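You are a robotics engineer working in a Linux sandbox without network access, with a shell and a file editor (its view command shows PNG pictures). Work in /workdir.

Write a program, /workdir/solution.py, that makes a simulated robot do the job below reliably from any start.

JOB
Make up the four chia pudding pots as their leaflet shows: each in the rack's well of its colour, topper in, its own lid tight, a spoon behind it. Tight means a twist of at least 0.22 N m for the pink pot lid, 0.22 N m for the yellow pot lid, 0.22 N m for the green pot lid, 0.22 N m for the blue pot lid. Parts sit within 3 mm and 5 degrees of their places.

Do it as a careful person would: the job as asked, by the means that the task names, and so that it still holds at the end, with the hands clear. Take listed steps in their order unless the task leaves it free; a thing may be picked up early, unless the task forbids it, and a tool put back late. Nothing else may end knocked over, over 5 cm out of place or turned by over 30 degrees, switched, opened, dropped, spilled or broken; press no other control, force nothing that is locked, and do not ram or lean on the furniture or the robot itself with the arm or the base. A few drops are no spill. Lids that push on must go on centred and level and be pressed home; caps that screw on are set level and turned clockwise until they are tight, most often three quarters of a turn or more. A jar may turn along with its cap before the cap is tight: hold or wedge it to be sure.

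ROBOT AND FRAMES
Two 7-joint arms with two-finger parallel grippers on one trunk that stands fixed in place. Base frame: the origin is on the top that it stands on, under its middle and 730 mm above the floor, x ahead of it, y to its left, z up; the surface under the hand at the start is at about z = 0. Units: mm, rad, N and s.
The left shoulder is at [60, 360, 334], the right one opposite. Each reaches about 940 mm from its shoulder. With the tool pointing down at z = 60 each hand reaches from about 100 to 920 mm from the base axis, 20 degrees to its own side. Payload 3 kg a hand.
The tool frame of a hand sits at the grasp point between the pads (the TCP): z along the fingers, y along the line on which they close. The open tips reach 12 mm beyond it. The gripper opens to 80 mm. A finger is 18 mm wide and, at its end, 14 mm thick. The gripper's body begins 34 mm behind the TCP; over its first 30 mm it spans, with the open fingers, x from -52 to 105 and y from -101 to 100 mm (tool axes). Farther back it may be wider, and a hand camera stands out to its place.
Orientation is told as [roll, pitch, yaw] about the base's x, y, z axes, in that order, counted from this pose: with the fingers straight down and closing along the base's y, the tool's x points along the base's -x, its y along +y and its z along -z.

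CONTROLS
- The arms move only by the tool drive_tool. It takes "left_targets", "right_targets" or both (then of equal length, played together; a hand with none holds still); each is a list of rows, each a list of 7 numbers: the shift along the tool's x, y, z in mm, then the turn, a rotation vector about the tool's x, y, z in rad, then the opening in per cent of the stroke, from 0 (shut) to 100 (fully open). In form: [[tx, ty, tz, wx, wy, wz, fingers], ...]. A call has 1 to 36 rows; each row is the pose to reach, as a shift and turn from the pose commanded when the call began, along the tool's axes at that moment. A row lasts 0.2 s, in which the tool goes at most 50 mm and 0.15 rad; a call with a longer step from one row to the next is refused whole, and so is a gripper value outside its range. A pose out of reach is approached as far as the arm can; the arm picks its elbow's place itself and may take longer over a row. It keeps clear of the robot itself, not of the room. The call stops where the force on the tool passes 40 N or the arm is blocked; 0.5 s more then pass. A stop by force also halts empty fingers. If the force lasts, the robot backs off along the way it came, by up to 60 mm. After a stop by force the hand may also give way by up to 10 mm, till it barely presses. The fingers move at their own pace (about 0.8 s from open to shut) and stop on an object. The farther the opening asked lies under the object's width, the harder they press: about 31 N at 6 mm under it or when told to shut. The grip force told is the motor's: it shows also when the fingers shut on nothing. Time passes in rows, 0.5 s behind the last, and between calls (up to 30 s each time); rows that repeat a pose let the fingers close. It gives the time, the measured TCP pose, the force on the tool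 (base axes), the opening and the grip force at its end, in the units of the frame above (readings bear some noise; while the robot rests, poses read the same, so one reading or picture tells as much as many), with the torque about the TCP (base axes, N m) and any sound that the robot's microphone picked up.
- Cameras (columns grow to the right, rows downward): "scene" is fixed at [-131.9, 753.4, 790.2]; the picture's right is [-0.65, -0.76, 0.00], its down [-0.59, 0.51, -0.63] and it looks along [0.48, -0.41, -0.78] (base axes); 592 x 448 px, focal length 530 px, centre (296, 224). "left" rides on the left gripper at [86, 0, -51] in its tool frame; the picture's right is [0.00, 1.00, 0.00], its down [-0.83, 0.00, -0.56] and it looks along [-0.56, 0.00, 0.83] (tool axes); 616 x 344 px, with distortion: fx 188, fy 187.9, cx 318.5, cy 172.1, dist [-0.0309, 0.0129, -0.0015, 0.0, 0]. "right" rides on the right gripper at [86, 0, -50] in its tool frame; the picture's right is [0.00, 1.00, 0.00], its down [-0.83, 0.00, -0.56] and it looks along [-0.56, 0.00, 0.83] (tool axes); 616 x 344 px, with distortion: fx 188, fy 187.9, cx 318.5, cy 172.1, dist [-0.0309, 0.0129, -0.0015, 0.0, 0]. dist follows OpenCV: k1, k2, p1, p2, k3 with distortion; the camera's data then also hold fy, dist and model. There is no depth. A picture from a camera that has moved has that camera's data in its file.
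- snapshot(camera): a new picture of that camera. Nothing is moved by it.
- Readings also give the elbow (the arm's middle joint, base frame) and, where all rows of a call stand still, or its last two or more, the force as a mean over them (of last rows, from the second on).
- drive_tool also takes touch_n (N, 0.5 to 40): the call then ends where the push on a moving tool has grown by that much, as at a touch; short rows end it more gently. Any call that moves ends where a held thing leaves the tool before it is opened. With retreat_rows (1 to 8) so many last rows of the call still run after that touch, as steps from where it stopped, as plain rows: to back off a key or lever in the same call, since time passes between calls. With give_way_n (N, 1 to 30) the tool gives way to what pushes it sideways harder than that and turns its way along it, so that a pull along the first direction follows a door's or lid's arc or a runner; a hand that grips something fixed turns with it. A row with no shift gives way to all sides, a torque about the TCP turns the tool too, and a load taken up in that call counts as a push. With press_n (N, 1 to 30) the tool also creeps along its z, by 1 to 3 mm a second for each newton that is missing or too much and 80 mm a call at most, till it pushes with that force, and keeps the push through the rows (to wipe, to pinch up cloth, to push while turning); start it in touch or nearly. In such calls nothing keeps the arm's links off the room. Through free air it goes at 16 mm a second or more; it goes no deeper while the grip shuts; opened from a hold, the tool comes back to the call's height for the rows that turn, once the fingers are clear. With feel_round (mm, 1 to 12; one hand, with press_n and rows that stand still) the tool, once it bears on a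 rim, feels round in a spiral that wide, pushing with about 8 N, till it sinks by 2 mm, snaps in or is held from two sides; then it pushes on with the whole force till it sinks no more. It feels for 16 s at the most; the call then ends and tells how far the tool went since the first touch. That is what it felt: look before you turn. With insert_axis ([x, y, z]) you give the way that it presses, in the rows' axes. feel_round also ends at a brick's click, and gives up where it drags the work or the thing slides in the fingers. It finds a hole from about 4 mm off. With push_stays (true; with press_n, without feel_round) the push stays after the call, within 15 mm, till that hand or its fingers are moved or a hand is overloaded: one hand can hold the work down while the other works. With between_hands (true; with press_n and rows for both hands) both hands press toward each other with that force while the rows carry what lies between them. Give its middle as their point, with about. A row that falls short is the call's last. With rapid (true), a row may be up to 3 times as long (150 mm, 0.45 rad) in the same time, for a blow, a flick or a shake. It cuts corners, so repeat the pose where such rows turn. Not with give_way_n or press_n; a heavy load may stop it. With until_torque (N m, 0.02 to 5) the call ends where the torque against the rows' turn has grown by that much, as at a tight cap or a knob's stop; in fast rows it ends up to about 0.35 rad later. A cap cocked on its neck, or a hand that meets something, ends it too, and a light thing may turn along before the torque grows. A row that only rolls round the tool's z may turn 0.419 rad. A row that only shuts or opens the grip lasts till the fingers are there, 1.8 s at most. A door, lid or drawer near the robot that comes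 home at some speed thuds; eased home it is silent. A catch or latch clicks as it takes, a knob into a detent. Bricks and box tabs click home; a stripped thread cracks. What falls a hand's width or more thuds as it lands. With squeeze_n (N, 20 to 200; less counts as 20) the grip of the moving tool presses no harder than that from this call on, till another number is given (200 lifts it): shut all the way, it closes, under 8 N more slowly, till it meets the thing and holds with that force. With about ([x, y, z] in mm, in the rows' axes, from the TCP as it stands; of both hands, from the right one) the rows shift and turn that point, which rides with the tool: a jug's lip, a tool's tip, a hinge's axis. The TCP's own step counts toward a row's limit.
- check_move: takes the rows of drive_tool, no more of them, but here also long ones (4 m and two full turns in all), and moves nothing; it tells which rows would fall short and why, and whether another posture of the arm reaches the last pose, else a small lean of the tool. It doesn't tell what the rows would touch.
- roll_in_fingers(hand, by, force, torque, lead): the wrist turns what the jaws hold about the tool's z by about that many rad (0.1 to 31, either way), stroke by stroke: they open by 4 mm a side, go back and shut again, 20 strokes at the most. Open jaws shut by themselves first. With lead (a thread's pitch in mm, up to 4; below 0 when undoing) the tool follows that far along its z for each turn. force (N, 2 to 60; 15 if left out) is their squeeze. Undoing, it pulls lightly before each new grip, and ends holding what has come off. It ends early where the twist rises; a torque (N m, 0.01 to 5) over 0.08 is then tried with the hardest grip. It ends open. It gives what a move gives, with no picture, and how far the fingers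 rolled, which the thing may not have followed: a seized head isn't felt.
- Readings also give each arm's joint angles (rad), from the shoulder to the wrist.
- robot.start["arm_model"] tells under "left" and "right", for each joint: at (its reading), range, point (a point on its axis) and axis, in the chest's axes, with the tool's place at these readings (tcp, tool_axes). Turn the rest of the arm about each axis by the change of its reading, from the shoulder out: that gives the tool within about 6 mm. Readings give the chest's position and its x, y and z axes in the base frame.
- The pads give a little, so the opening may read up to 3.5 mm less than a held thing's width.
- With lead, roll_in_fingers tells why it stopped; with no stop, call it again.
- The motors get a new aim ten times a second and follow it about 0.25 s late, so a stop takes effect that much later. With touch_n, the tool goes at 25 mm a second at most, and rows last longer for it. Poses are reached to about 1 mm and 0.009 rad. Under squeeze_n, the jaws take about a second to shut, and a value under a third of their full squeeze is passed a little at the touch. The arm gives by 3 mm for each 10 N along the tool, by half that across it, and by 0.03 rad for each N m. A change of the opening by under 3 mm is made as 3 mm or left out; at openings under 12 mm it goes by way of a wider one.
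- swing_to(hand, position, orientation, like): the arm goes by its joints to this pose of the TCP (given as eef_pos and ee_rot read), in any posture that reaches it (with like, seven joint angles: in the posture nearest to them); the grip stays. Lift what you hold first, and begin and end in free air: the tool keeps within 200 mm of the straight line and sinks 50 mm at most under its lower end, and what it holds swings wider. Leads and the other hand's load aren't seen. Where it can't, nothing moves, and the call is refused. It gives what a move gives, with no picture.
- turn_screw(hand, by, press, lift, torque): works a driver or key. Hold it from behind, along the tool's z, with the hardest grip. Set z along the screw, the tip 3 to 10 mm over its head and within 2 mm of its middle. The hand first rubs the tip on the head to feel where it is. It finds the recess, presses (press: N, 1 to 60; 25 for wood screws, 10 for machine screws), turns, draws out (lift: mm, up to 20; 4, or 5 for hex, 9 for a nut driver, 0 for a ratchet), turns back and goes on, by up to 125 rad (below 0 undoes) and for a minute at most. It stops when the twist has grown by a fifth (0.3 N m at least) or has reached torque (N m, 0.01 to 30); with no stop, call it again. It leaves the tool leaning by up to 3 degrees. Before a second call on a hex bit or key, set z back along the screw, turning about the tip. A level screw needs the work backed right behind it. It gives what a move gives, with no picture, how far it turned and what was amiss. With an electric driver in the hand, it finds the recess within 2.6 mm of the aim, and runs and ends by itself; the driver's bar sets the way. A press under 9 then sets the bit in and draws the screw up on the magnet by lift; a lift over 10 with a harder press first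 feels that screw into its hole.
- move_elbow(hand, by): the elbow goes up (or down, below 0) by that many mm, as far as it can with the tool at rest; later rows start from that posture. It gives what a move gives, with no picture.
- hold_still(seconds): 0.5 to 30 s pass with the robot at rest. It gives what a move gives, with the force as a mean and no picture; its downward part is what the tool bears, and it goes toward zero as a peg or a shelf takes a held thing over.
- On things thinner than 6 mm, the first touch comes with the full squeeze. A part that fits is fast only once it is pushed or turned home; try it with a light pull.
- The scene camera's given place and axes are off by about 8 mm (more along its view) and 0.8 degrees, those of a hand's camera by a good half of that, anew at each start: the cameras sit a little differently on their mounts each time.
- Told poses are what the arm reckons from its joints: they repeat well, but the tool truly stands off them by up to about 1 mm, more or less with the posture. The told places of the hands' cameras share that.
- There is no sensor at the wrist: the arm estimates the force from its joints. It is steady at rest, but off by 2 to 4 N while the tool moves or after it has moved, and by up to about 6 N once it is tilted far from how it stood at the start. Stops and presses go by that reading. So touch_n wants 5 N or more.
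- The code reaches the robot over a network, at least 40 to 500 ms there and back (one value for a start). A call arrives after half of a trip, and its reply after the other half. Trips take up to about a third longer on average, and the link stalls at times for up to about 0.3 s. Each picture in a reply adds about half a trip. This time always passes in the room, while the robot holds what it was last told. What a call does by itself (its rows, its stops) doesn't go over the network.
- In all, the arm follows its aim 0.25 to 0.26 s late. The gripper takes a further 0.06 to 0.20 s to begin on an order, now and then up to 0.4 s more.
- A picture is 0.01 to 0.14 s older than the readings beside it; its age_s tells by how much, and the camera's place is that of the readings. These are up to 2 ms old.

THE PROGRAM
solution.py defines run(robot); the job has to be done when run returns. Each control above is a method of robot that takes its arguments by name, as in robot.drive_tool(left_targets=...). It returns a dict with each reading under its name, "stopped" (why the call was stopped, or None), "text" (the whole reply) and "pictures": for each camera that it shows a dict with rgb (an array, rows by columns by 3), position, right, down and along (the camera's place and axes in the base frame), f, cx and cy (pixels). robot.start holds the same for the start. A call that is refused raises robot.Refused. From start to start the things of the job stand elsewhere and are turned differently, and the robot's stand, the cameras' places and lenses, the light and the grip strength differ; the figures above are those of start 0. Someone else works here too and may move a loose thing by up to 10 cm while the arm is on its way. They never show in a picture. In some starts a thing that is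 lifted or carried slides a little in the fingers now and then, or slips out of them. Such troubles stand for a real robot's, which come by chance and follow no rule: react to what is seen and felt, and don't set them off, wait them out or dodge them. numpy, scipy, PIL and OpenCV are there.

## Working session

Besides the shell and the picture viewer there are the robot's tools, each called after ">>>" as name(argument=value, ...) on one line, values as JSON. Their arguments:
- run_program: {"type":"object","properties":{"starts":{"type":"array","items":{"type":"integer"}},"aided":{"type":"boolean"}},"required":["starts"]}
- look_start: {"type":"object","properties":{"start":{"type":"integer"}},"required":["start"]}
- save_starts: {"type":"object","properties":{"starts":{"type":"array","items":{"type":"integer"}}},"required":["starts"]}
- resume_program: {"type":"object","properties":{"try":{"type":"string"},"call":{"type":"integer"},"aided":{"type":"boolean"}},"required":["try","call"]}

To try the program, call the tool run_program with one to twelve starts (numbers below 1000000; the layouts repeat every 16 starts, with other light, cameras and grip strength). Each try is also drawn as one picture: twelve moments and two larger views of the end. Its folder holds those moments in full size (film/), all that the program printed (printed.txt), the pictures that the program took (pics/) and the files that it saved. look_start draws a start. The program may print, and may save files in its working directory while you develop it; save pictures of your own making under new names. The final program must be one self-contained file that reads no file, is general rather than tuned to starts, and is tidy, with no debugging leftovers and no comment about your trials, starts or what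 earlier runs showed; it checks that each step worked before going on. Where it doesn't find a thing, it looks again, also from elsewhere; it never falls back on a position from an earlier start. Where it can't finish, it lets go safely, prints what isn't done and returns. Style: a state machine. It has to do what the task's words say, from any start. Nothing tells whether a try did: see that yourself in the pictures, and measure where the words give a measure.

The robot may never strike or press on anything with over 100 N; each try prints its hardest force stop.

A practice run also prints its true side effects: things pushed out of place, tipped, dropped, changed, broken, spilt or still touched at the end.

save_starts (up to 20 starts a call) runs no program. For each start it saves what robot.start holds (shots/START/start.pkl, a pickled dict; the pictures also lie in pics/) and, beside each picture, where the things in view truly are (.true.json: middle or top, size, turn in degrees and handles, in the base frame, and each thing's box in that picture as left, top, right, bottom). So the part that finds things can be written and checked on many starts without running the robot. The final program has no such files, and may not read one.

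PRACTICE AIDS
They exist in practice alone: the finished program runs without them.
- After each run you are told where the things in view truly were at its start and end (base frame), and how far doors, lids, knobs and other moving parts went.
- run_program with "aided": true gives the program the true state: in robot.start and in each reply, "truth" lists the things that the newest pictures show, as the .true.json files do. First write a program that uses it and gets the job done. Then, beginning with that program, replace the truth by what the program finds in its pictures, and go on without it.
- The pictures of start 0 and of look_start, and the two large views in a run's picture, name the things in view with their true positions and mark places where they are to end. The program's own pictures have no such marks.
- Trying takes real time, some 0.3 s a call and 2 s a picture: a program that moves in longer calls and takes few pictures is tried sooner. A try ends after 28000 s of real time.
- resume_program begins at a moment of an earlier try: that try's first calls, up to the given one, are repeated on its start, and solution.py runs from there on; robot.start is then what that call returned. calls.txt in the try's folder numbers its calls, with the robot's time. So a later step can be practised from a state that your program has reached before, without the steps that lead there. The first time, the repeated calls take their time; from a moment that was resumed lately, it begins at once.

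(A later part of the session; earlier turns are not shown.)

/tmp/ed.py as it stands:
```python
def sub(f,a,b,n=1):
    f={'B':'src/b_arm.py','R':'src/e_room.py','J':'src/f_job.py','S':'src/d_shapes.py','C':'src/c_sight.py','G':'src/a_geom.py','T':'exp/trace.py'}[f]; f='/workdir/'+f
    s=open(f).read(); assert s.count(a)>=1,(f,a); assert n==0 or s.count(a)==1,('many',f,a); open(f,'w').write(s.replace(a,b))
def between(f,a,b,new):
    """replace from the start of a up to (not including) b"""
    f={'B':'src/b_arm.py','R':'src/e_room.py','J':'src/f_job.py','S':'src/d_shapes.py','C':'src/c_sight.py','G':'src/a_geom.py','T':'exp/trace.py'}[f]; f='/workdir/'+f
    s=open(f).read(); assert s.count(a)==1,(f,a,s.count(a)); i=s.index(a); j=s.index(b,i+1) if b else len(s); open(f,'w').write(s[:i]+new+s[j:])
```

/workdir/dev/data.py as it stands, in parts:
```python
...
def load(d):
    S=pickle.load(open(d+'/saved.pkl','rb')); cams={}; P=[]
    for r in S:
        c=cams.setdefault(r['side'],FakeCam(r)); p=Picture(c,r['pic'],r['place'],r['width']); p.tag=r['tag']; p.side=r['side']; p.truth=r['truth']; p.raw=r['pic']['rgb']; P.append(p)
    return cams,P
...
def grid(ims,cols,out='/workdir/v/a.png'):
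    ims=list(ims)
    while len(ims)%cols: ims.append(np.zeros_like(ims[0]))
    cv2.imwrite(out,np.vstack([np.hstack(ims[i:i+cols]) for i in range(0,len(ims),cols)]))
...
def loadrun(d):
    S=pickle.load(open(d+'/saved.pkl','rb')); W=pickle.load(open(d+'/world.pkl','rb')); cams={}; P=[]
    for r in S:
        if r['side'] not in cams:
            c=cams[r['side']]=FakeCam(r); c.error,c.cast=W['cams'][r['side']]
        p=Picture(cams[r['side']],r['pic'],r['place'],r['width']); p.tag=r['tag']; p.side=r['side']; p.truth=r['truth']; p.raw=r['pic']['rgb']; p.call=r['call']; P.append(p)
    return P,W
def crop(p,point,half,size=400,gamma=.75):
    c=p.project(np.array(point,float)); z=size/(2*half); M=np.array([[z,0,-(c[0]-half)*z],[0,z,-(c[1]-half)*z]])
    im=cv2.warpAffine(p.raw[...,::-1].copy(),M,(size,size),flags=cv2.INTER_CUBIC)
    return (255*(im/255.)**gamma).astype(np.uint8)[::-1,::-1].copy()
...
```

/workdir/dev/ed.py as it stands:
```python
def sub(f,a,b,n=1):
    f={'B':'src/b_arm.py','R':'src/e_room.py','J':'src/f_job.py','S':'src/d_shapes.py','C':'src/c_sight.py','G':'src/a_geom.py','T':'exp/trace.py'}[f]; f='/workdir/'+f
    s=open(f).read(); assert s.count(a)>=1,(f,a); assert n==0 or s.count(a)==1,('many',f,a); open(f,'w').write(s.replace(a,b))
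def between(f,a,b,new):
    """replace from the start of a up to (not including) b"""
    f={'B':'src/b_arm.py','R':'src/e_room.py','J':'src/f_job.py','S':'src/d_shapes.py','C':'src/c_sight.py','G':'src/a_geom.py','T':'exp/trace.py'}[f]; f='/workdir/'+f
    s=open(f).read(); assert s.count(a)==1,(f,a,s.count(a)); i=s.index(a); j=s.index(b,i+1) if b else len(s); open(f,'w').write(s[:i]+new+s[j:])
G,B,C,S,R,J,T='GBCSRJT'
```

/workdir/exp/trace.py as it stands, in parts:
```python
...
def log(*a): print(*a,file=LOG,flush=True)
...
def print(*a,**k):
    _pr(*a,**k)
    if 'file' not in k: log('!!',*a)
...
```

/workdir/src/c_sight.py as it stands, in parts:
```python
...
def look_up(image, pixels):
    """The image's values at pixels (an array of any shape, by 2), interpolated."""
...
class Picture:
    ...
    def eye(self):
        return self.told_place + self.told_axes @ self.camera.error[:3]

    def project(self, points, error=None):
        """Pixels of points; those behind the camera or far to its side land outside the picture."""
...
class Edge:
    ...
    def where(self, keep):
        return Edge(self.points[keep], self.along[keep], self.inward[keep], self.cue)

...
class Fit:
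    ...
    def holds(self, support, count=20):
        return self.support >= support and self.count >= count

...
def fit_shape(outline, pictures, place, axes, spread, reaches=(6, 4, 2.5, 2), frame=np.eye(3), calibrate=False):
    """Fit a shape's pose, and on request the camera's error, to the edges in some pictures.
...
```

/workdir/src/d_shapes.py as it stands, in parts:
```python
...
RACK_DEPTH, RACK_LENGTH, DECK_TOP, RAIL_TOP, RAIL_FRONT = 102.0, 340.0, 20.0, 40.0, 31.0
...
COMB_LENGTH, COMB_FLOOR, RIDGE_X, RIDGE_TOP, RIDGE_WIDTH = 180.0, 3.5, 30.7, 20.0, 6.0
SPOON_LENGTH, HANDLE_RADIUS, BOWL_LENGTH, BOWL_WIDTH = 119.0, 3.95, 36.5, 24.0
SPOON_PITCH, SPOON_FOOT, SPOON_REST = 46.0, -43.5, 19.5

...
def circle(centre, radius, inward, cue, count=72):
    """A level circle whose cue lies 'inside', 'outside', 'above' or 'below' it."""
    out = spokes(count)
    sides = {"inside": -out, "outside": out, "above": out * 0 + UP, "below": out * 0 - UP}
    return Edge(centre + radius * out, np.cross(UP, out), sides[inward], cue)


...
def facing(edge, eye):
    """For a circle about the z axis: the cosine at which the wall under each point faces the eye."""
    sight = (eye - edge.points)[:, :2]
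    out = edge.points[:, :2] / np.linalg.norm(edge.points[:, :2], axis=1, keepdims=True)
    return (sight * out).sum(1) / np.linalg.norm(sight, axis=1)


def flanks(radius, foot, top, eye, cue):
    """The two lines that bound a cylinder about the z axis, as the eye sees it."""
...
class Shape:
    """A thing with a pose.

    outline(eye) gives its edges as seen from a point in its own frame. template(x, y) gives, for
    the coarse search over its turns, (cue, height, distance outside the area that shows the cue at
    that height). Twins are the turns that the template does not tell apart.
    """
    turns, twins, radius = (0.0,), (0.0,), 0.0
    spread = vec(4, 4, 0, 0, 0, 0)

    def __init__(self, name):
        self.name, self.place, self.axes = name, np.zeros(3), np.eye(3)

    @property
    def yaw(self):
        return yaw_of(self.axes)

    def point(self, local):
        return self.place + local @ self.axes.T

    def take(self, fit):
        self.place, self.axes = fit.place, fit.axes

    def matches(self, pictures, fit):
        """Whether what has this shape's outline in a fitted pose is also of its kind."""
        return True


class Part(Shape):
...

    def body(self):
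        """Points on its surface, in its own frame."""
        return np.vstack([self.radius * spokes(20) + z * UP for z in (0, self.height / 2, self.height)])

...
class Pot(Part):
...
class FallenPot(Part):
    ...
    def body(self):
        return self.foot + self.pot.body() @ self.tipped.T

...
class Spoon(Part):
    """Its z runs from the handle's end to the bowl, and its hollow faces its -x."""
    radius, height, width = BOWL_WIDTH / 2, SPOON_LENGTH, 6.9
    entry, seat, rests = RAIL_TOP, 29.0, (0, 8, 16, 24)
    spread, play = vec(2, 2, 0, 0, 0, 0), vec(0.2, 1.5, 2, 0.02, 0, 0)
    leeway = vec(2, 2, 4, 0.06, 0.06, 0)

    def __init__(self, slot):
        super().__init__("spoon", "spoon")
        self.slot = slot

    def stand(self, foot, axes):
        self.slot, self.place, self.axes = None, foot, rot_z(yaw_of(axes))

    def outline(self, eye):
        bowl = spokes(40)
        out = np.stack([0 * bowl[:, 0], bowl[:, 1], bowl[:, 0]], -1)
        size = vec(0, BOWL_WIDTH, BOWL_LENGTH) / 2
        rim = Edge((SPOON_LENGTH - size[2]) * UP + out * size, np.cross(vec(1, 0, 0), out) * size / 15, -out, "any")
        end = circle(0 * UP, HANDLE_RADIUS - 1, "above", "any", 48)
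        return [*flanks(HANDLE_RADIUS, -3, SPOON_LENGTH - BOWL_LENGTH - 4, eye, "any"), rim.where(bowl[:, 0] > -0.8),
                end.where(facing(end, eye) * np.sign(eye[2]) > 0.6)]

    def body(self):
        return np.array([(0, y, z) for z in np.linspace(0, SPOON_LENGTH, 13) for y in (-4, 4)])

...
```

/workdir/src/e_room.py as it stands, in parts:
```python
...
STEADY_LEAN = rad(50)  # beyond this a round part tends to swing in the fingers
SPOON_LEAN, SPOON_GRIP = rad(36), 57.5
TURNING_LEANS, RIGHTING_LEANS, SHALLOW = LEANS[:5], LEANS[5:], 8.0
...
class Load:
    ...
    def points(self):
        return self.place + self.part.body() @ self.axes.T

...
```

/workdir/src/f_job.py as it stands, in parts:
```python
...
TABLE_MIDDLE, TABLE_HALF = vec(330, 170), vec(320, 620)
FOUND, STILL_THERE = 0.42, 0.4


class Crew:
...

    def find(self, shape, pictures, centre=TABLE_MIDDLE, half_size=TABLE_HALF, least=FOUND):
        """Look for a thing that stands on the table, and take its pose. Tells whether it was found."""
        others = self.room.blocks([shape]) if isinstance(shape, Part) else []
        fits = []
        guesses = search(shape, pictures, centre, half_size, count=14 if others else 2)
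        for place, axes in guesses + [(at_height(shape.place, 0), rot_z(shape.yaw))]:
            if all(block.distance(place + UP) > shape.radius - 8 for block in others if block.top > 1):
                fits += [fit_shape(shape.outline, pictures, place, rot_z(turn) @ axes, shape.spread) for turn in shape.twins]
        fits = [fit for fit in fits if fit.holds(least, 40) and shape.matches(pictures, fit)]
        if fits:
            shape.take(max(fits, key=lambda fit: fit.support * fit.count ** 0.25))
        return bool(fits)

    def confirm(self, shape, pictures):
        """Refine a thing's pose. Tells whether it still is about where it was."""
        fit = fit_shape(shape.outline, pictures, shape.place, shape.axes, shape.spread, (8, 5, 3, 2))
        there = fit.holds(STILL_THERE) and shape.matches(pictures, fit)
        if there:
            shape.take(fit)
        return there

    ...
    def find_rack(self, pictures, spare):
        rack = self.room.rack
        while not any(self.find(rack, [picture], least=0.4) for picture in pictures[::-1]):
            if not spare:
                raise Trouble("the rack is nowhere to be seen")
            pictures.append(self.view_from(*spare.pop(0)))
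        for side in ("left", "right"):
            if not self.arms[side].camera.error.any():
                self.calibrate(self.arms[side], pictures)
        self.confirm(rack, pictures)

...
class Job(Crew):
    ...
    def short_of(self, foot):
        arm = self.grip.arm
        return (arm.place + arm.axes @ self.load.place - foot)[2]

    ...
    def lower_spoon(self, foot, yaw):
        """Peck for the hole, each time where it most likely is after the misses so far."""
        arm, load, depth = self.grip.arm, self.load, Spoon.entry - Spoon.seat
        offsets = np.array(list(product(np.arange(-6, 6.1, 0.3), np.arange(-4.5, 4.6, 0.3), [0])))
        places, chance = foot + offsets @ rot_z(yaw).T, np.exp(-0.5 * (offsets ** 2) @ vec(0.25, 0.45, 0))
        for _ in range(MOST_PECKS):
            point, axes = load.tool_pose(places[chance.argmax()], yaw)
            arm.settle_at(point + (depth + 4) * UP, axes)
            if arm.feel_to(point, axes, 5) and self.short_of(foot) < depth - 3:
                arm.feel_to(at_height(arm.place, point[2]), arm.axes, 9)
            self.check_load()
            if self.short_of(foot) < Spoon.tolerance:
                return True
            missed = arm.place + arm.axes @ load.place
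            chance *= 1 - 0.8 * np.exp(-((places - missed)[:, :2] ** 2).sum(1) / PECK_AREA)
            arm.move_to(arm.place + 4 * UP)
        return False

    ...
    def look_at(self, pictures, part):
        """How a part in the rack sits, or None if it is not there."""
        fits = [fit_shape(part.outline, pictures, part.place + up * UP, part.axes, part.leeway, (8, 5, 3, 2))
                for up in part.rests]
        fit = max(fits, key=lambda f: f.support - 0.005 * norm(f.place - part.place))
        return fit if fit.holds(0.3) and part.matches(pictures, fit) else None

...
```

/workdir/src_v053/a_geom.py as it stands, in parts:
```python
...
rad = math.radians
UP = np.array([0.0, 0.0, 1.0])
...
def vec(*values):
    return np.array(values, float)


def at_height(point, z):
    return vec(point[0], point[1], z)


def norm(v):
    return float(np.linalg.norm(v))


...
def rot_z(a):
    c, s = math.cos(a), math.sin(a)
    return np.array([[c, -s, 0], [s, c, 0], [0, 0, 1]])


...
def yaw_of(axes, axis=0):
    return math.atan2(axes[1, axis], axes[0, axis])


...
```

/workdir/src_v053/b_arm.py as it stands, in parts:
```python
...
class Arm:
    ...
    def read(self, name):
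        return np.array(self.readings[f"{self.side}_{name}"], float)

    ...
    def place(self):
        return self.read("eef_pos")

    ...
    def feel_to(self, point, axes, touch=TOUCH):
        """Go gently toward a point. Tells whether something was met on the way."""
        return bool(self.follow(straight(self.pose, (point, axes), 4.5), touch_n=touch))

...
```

View /workdir/v/a.png

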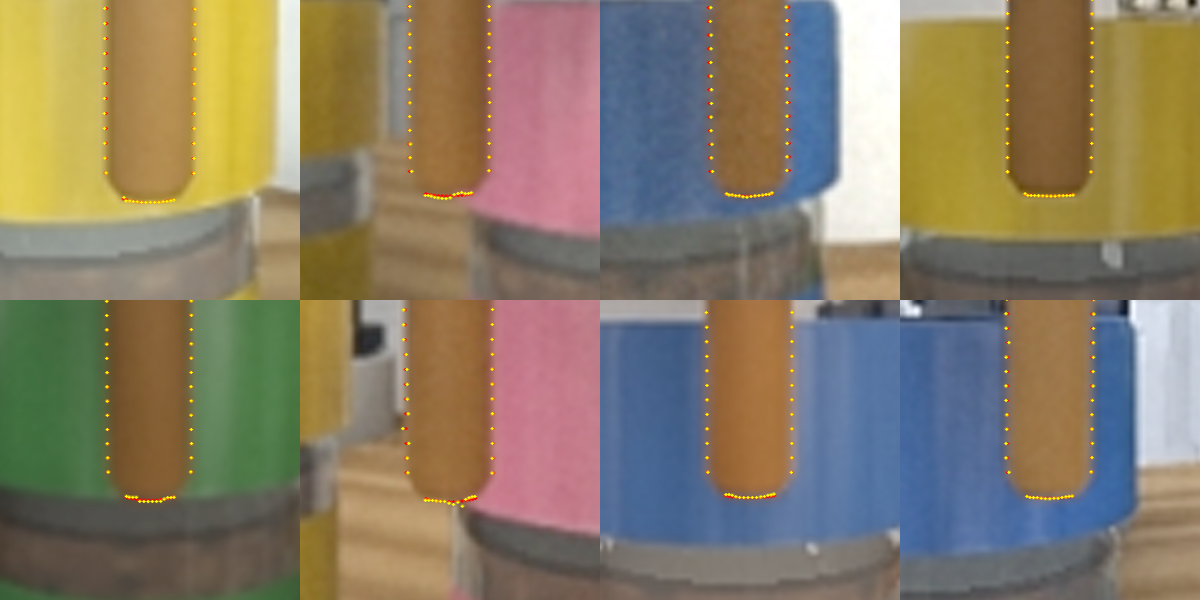

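```bash
cd /workdir && python3 - <<'E'
exec(open('/workdir/dev/ed.py').read())
sub(S,'119.0, 3.95, 36.5, 24.0','120.0, 3.95, 36.5, 24.0')
sub(S,'46.0, -43.5, 19.5','46.0, -45.0, 19.5')
sub(R,'rad(36), 57.5','rad(36), 59.0')
E
cat > dev/t_spoon3.py <<'E'
exec(open('/workdir/dev/data.py').read())
import re
np.set_printoptions(precision=2,suppress=True,linewidth=200)
A=[];B=[];C_=[];E_=[]
for d in sorted(glob.glob('runs/054_*')):
    P,W=loadrun(d); F=pickle.load(open(d+'/fits.pkl','rb')); seen=set()
    for i,n,pl,ax,sup in F:
        if n=='spoon' and i not in seen:
            seen.add(i); s=Spoon(0)
            if abs(ax[2,2])<.2 and pl[2]<30:
                f=fit_shape(s.outline,[P[i]],pl,ax,s.spread,(8,5,3,2)); A.append((sup,f.support,*((f.place-pl)@ax)[1:]))
                f=fit_shape(s.outline,[P[i]],pl+23*ax[:,1],ax,s.spread,(8,5,3,2)); E_.append(f.support)
            elif pl[2]<20:
                f=fit_shape(s.outline,[P[i]],at_height(pl,6),rot_z(yaw_of(ax)),s.leeway,(8,5,3,2)); B.append((sup,f.support,f.place[2],math.degrees(f.tilt)))
                if f.support<.6: print(d,i,B[-1])
                for dy in (-30,30): C_.append(fit_shape(s.outline,[P[i]],at_height(pl,6)+vec(0,dy,0),rot_z(yaw_of(ax)),s.leeway,(8,5,3,2)).support)
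for X in (A,E_,B,C_): print(np.percentile(X,[0,5,50,95,100],axis=0).T)
E
python3 dev/t_spoon3.py
```

```text
runs/054_start1045 63 (np.float64(0.5319148936170213), np.float64(0.5833333333333334), np.float64(6.071202730618513), 1.3058718512502985)
runs/054_start1045 68 (np.float64(0.5106382978723404), np.float64(0.5833333333333334), np.float64(5.46540391999079), 0.9005017042040441)
runs/054_start1050 62 (np.float64(0.574468085106383), np.float64(0.5576923076923077), np.float64(5.254090322430111), 2.630840740056397)
runs/054_start1055 63 (np.float64(0.5319148936170213), np.float64(0.5769230769230769), np.float64(6.086198142163146), 1.117869343024581)
runs/054_start1055 68 (np.float64(0.5531914893617021), np.float64(0.5512820512820513), np.float64(6.46997310200328), 0.7898903714071663)
runs/054_start1055 72 (np.float64(0.5), np.float64(0.5576923076923077), np.float64(5.695278220141536), 2.47793519239808)
runs/054_start1055 77 (np.float64(0.3971631205673759), np.float64(0.5641025641025641), np.float64(5.931198562920725), 2.2183305136432647)
runs/054_start1056 62 (np.float64(0.2357142857142857), np.float64(0.19230769230769232), np.float64(9.194004816352525), 2.520240088079851)
runs/054_start1056 74 (np.float64(0.55), np.float64(0.5897435897435898), np.float64(5.806300138037829), 0.2069075578396377)
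runs/054_start1056 78 (np.float64(0.6428571428571429), np.float64(0.5384615384615384), np.float64(6.313892981595507), 1.0955346620842266)
runs/054_start1056 83 (np.float64(0.5071428571428571), np.float64(0.5833333333333334), np.float64(6.103854383950668), 0.9044523376116307)
runs/054_start1057 116 (np.float64(0.6170212765957447), np.float64(0.5833333333333334), np.float64(5.623644445928032), 1.2936386193517135)
runs/054_start1057 121 (np.float64(0.5857142857142857), np.float64(0.5576923076923077), np.float64(5.545408726191499), 0.5701402388635826)
runs/054_start1058 62 (np.float64(0.4785714285714286), np.float64(0.40384615384615385), np.float64(5.511385994967362), 3.243316277053297)
runs/054_start1058 67 (np.float64(0.46808510638297873), np.float64(0.5769230769230769), np.float64(5.750705231732117), 1.2992150515194876)
runs/054_start1059 70 (np.float64(0.6357142857142857), np.float64(0.5769230769230769), np.float64(6.342237906518603), 1.802037259232078)
runs/054_start1060 63 (np.float64(0.5642857142857143), np.float64(0.5448717948717948), np.float64(4.573324848502239), 1.5570007170651075)
runs/054_start1060 73 (np.float64(0.5285714285714286), np.float64(0.5576923076923077), np.float64(5.403563770155304), 0.26934312227509044)
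runs/054_start1060 77 (np.float64(0.6), np.float64(0.5192307692307693), np.float64(5.447051237976066), 0.7951002882839664)
runs/054_start1061 58 (np.float64(0.6170212765957447), np.float64(0.5641025641025641), np.float64(6.613840978564557), 0.9542787715294173)
runs/054_start1061 72 (np.float64(0.5319148936170213), np.float64(0.5576923076923077), np.float64(5.942701653924401), 0.8177907065752011)
runs/054_start1062 64 (np.float64(0.44680851063829785), np.float64(0.5705128205128205), np.float64(5.497307813004934), 1.0044655595295664)
runs/054_start1062 70 (np.float64(0.6453900709219859), np.float64(0.5705128205128205), np.float64(5.791697773515192), 0.7946805959903266)
runs/054_start1062 75 (np.float64(0.5177304964539007), np.float64(0.5641025641025641), np.float64(5.716179621383554), 0.44082276781400903)
runs/054_start1063 84 (np.float64(0.524822695035461), np.float64(0.5064102564102564), np.float64(4.910896666051917), 1.4690026670814709)
runs/054_start1063 89 (np.float64(0.44680851063829785), np.float64(0.5897435897435898), np.float64(6.4149816197404945), 2.1632206171207407)
runs/054_start1063 94 (np.float64(0.475177304964539), np.float64(0.5769230769230769), np.float64(6.49562308123167), 0.7735419803365114)
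runs/054_start1064 67 (np.float64(0.5177304964539007), np.float64(0.5769230769230769), np.float64(5.1850914599758555), 0.24991914101997226)
runs/054_start1064 73 (np.float64(0.5035460992907801), np.float64(0.5512820512820513), np.float64(4.9357476961839435), 2.9425489429743164)
runs/054_start1064 81 (np.float64(0.41843971631205673), np.float64(0.5705128205128205), np.float64(5.683270417167111), 0.7621239436341507)
[[ 0.65  0.68  0.88  0.95  0.96]
 [ 0.7   0.81  0.9   0.97  1.  ]
 [-0.72 -0.52 -0.02  0.4   0.54]
 [-3.09 -2.77 -1.31 -0.46  0.04]]
[0.04 0.09 0.26 0.4  0.42]
[[0.24 0.42 0.53 0.66 0.69]
 [0.19 0.51 0.58 0.65 0.66]
 [4.57 5.   5.72 6.59 9.19]
 [0.21 0.28 1.11 3.21 3.53]]
[0.05 0.12 0.23 0.31 0.37]
```

```bash
cd /workdir && python3 - <<'E'
exec(open('/workdir/dev/ed.py').read())
between(S,'''        end = circle(0 * UP, HANDLE_RADIUS - 1''','''    def body(self):
        return np.array([(0, y, z)''','''        end = circle(0 * UP, HANDLE_RADIUS - 1, "above", "any", 48)
        edges = [*flanks(HANDLE_RADIUS, -3, SPOON_LENGTH - BOWL_LENGTH - 4, eye, "any"), rim.where(bowl[:, 0] > -0.8),
                 end.where(facing(end, eye) * np.sign(eye[2]) > 0.6)]
        return [edge.where(edge.points[:, 2] >= (RAIL_TOP - Pot.seat) * (self.slot is None)) for edge in edges]

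''')
sub(S,'''    turns, twins, radius = (0.0,), (0.0,), 0.0
    spread = vec(4, 4, 0, 0, 0, 0)
''','''    turns, twins, radius = (0.0,), (0.0,), 0.0
    spread, least_support = vec(4, 4, 0, 0, 0, 0), 0.4
''')
sub(S,'''    leeway = vec(2, 2, 4, 0.06, 0.06, 0)
''','''    leeway, least_support = vec(2, 2, 4, 0.06, 0.06, 0), 0.55
''')
sub(S,'''    """Its z runs from the handle's end to the bowl, and its hollow faces its -x."""''','''    """Its z runs from the handle's end to the bowl, and its hollow faces its -x. In the rail it has no slot."""''')
sub(J,'FOUND, STILL_THERE = 0.42, 0.4\n','')
sub(J,'half_size=TABLE_HALF, least=FOUND):','half_size=TABLE_HALF):')
sub(J,'fit.holds(least, 40) and','fit.holds(shape.least_support, 40) and')
sub(J,'fit.holds(STILL_THERE)','fit.holds(shape.least_support)')
sub(J,'self.find(rack, [picture], least=0.4)','self.find(rack, [picture])')
sub(J,'return fit if fit.holds(0.3) and part.matches','return fit if fit.holds(0.75 * part.least_support) and part.matches')
sub(J,'''            if arm.feel_to(point, axes, 5) and self.short_of(foot) < depth - 3:
                arm.feel_to(at_height(arm.place, point[2]), arm.axes, 9)
''','''            for push in (5, 10):
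                if self.short_of(foot) > 1:
                    arm.feel_to(point, axes, push)
''')
sub(S,'''    entry, seat, rests = RAIL_TOP, 29.0, (0, 8, 16, 24)''','''    entry, seat, tolerance, rests = RAIL_TOP, 29.0, 4.0, (0, 8, 16, 24)''')
E
python3 - <<'E'
exec(open('/workdir/dev/data.py').read())
import re
ims=[]
for d in ('054_start1057','054_start1060'):
    P,W=loadrun('runs/'+d); F=pickle.load(open('runs/'+d+'/fits.pkl','rb')); seen=set(); L=[]
    for i,n,pl,ax,sup in F:
        if 'topper' in n and i not in seen and sup>.5:
            seen.add(i); e=P[i].eye-pl; L.append((e[2]/norm(e[:2]),i,pl))
    for d in range(0,12):
        pass
    L.sort(key=lambda x:x[0])
    for s,i,pl in L[:2]: ims.append(crop(P[i],pl+12*UP,60,300))
P,W=loadrun('runs/054_start1057'); L=[]
for i,p in enumerate(P[:60]):
  for pl in (vec(195,371,0),vec(347,-84,0)):
    e=p.eye-pl; q=p.project(pl)
    if 30<q[0]<590 and 30<q[1]<310 and look_up(p.clear,q[None])[0]>.9: L.append((e[2]/norm(e[:2])+norm(e)/300,i,pl))
L.sort(key=lambda x:x[0])
for s,i,pl in L[:4]: ims.append(crop(P[i],pl+12*UP,40,300))
grid(ims,4)
E
```

```text
(no output)
```

View /workdir/v/a.png

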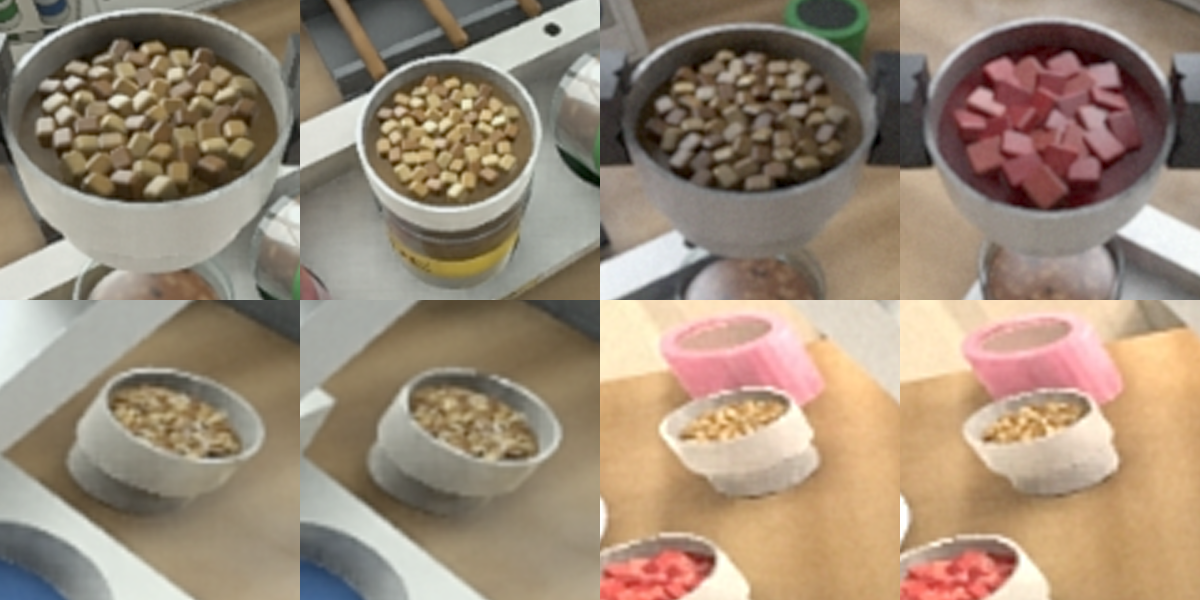

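```bash
cd /workdir && python3 - <<'E'
import re,glob,numpy as np
S={'lid':[], 'pot':[], 'topper':[]}
for d in glob.glob('runs/05[234]_*'):
    on=False; best={}
    for l in open(d+'/log.txt'):
        if l.startswith('=='):
            if on:
                for k,v in best.items(): S[k.split()[-1]].append((v,d[-4:],k))
            on='look_round' in l; best={}
        elif on and (m:=re.match(r'   fit ((?:pink|yellow|green|blue) (?:lid|pot)) \[.*sup ([\d.]+) n (\d+)',l)) and int(m[3])>=40:
            best[m[1]]=max(best.get(m[1],0),float(m[2]))
for k in ('lid','pot'):
    v=sorted(S[k]); print(k,len(v),np.percentile([x[0] for x in v],[1,5,10,25,50]),v[:14])
E
```

```text
lid 273 [0.43 0.6  0.7  0.76 0.82] [(0.41, '1045', 'pink lid'), (0.43, '1045', 'pink lid'), (0.43, '1045', 'pink lid'), (0.43, '1045', 'pink lid'), (0.43, '1045', 'pink lid'), (0.46, '1063', 'green lid'), (0.46, '1063', 'green lid'), (0.48, '1045', 'pink lid'), (0.48, '1063', 'green lid'), (0.49, '1045', 'pink lid'), (0.49, '1063', 'green lid'), (0.5, '1063', 'green lid'), (0.59, '1054', 'blue lid'), (0.6, '1038', 'blue lid')]
pot 180 [0.4779 0.5395 0.589  0.67   0.74  ] [(0.45, '1045', 'yellow pot'), (0.47, '1039', 'green pot'), (0.48, '1029', 'green pot'), (0.48, '1039', 'yellow pot'), (0.48, '1045', 'green pot'), (0.5, '1059', 'green pot'), (0.52, '1029', 'green pot'), (0.53, '1037', 'blue pot'), (0.53, '1057', 'green pot'), (0.54, '1048', 'green pot'), (0.54, '1060', 'green pot'), (0.55, '1043', 'green pot'), (0.55, '1054', 'blue pot'), (0.56, '1049', 'blue pot')]
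```

```bash
cd /workdir; wc -l src/*; cat build.sh res.sh; ls exp dev | head -120; ls runs | tail -5
```

```text
   89 src/a_geom.py
  230 src/b_arm.py
  269 src/c_sight.py
  379 src/d_shapes.py
  370 src/e_room.py
  718 src/f_job.py
 2055 total
#!/bin/bash
# build.sh [experiment files]
cd /workdir; cat src/*.py "$@" > solution.py; python3 -c "import ast;ast.parse(open('/workdir/solution.py').read())"
#!/bin/bash
# res.sh rundir call [experiment files]
cd /workdir; python3 -c "
import pickle; S=pickle.load(open('$1/states.pkl','rb')); open('exp/blob.py','w').write('BLOBCALL=$2\nBLOB=%r\n'%S[$2])"; shift; shift; ./build.sh exp/trace.py exp/blob.py "$@"
dev:
base.py
camerr.pkl
col.py
data.py
ed.py
kin.py
plan.py
res.py
show.py
t_bias.py
t_carve.py
t_cast.py
t_cast2.py
t_comb.py
t_comb2.py
t_dims.py
t_fall.py
t_find.py
t_grips.py
t_hem.py
t_hue.py
t_leaf.py
t_mz.py
t_obj.py
t_peck.py
t_plan.py
t_pot.py
t_pot2.py
t_pot3.py
t_probe.py
t_rack.py
t_rem.py
t_spoon.py
t_spoon2.py
t_spoon3.py
t_srch.py
t_top.py
truth.py
vz.py

exp:
base.py
blob.py
e1.py
e2.py
e3.py
e30.py
e31.py
e32.py
e33.py
e34.py
e35.py
e36.py
e4.py
e40.py
e5.py
fall.py
n2.py
near.py
park.py
tight.py
trace.py
util.py
054_start1061
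054_start1062
054_start1063
054_start1064
055_start1056
```

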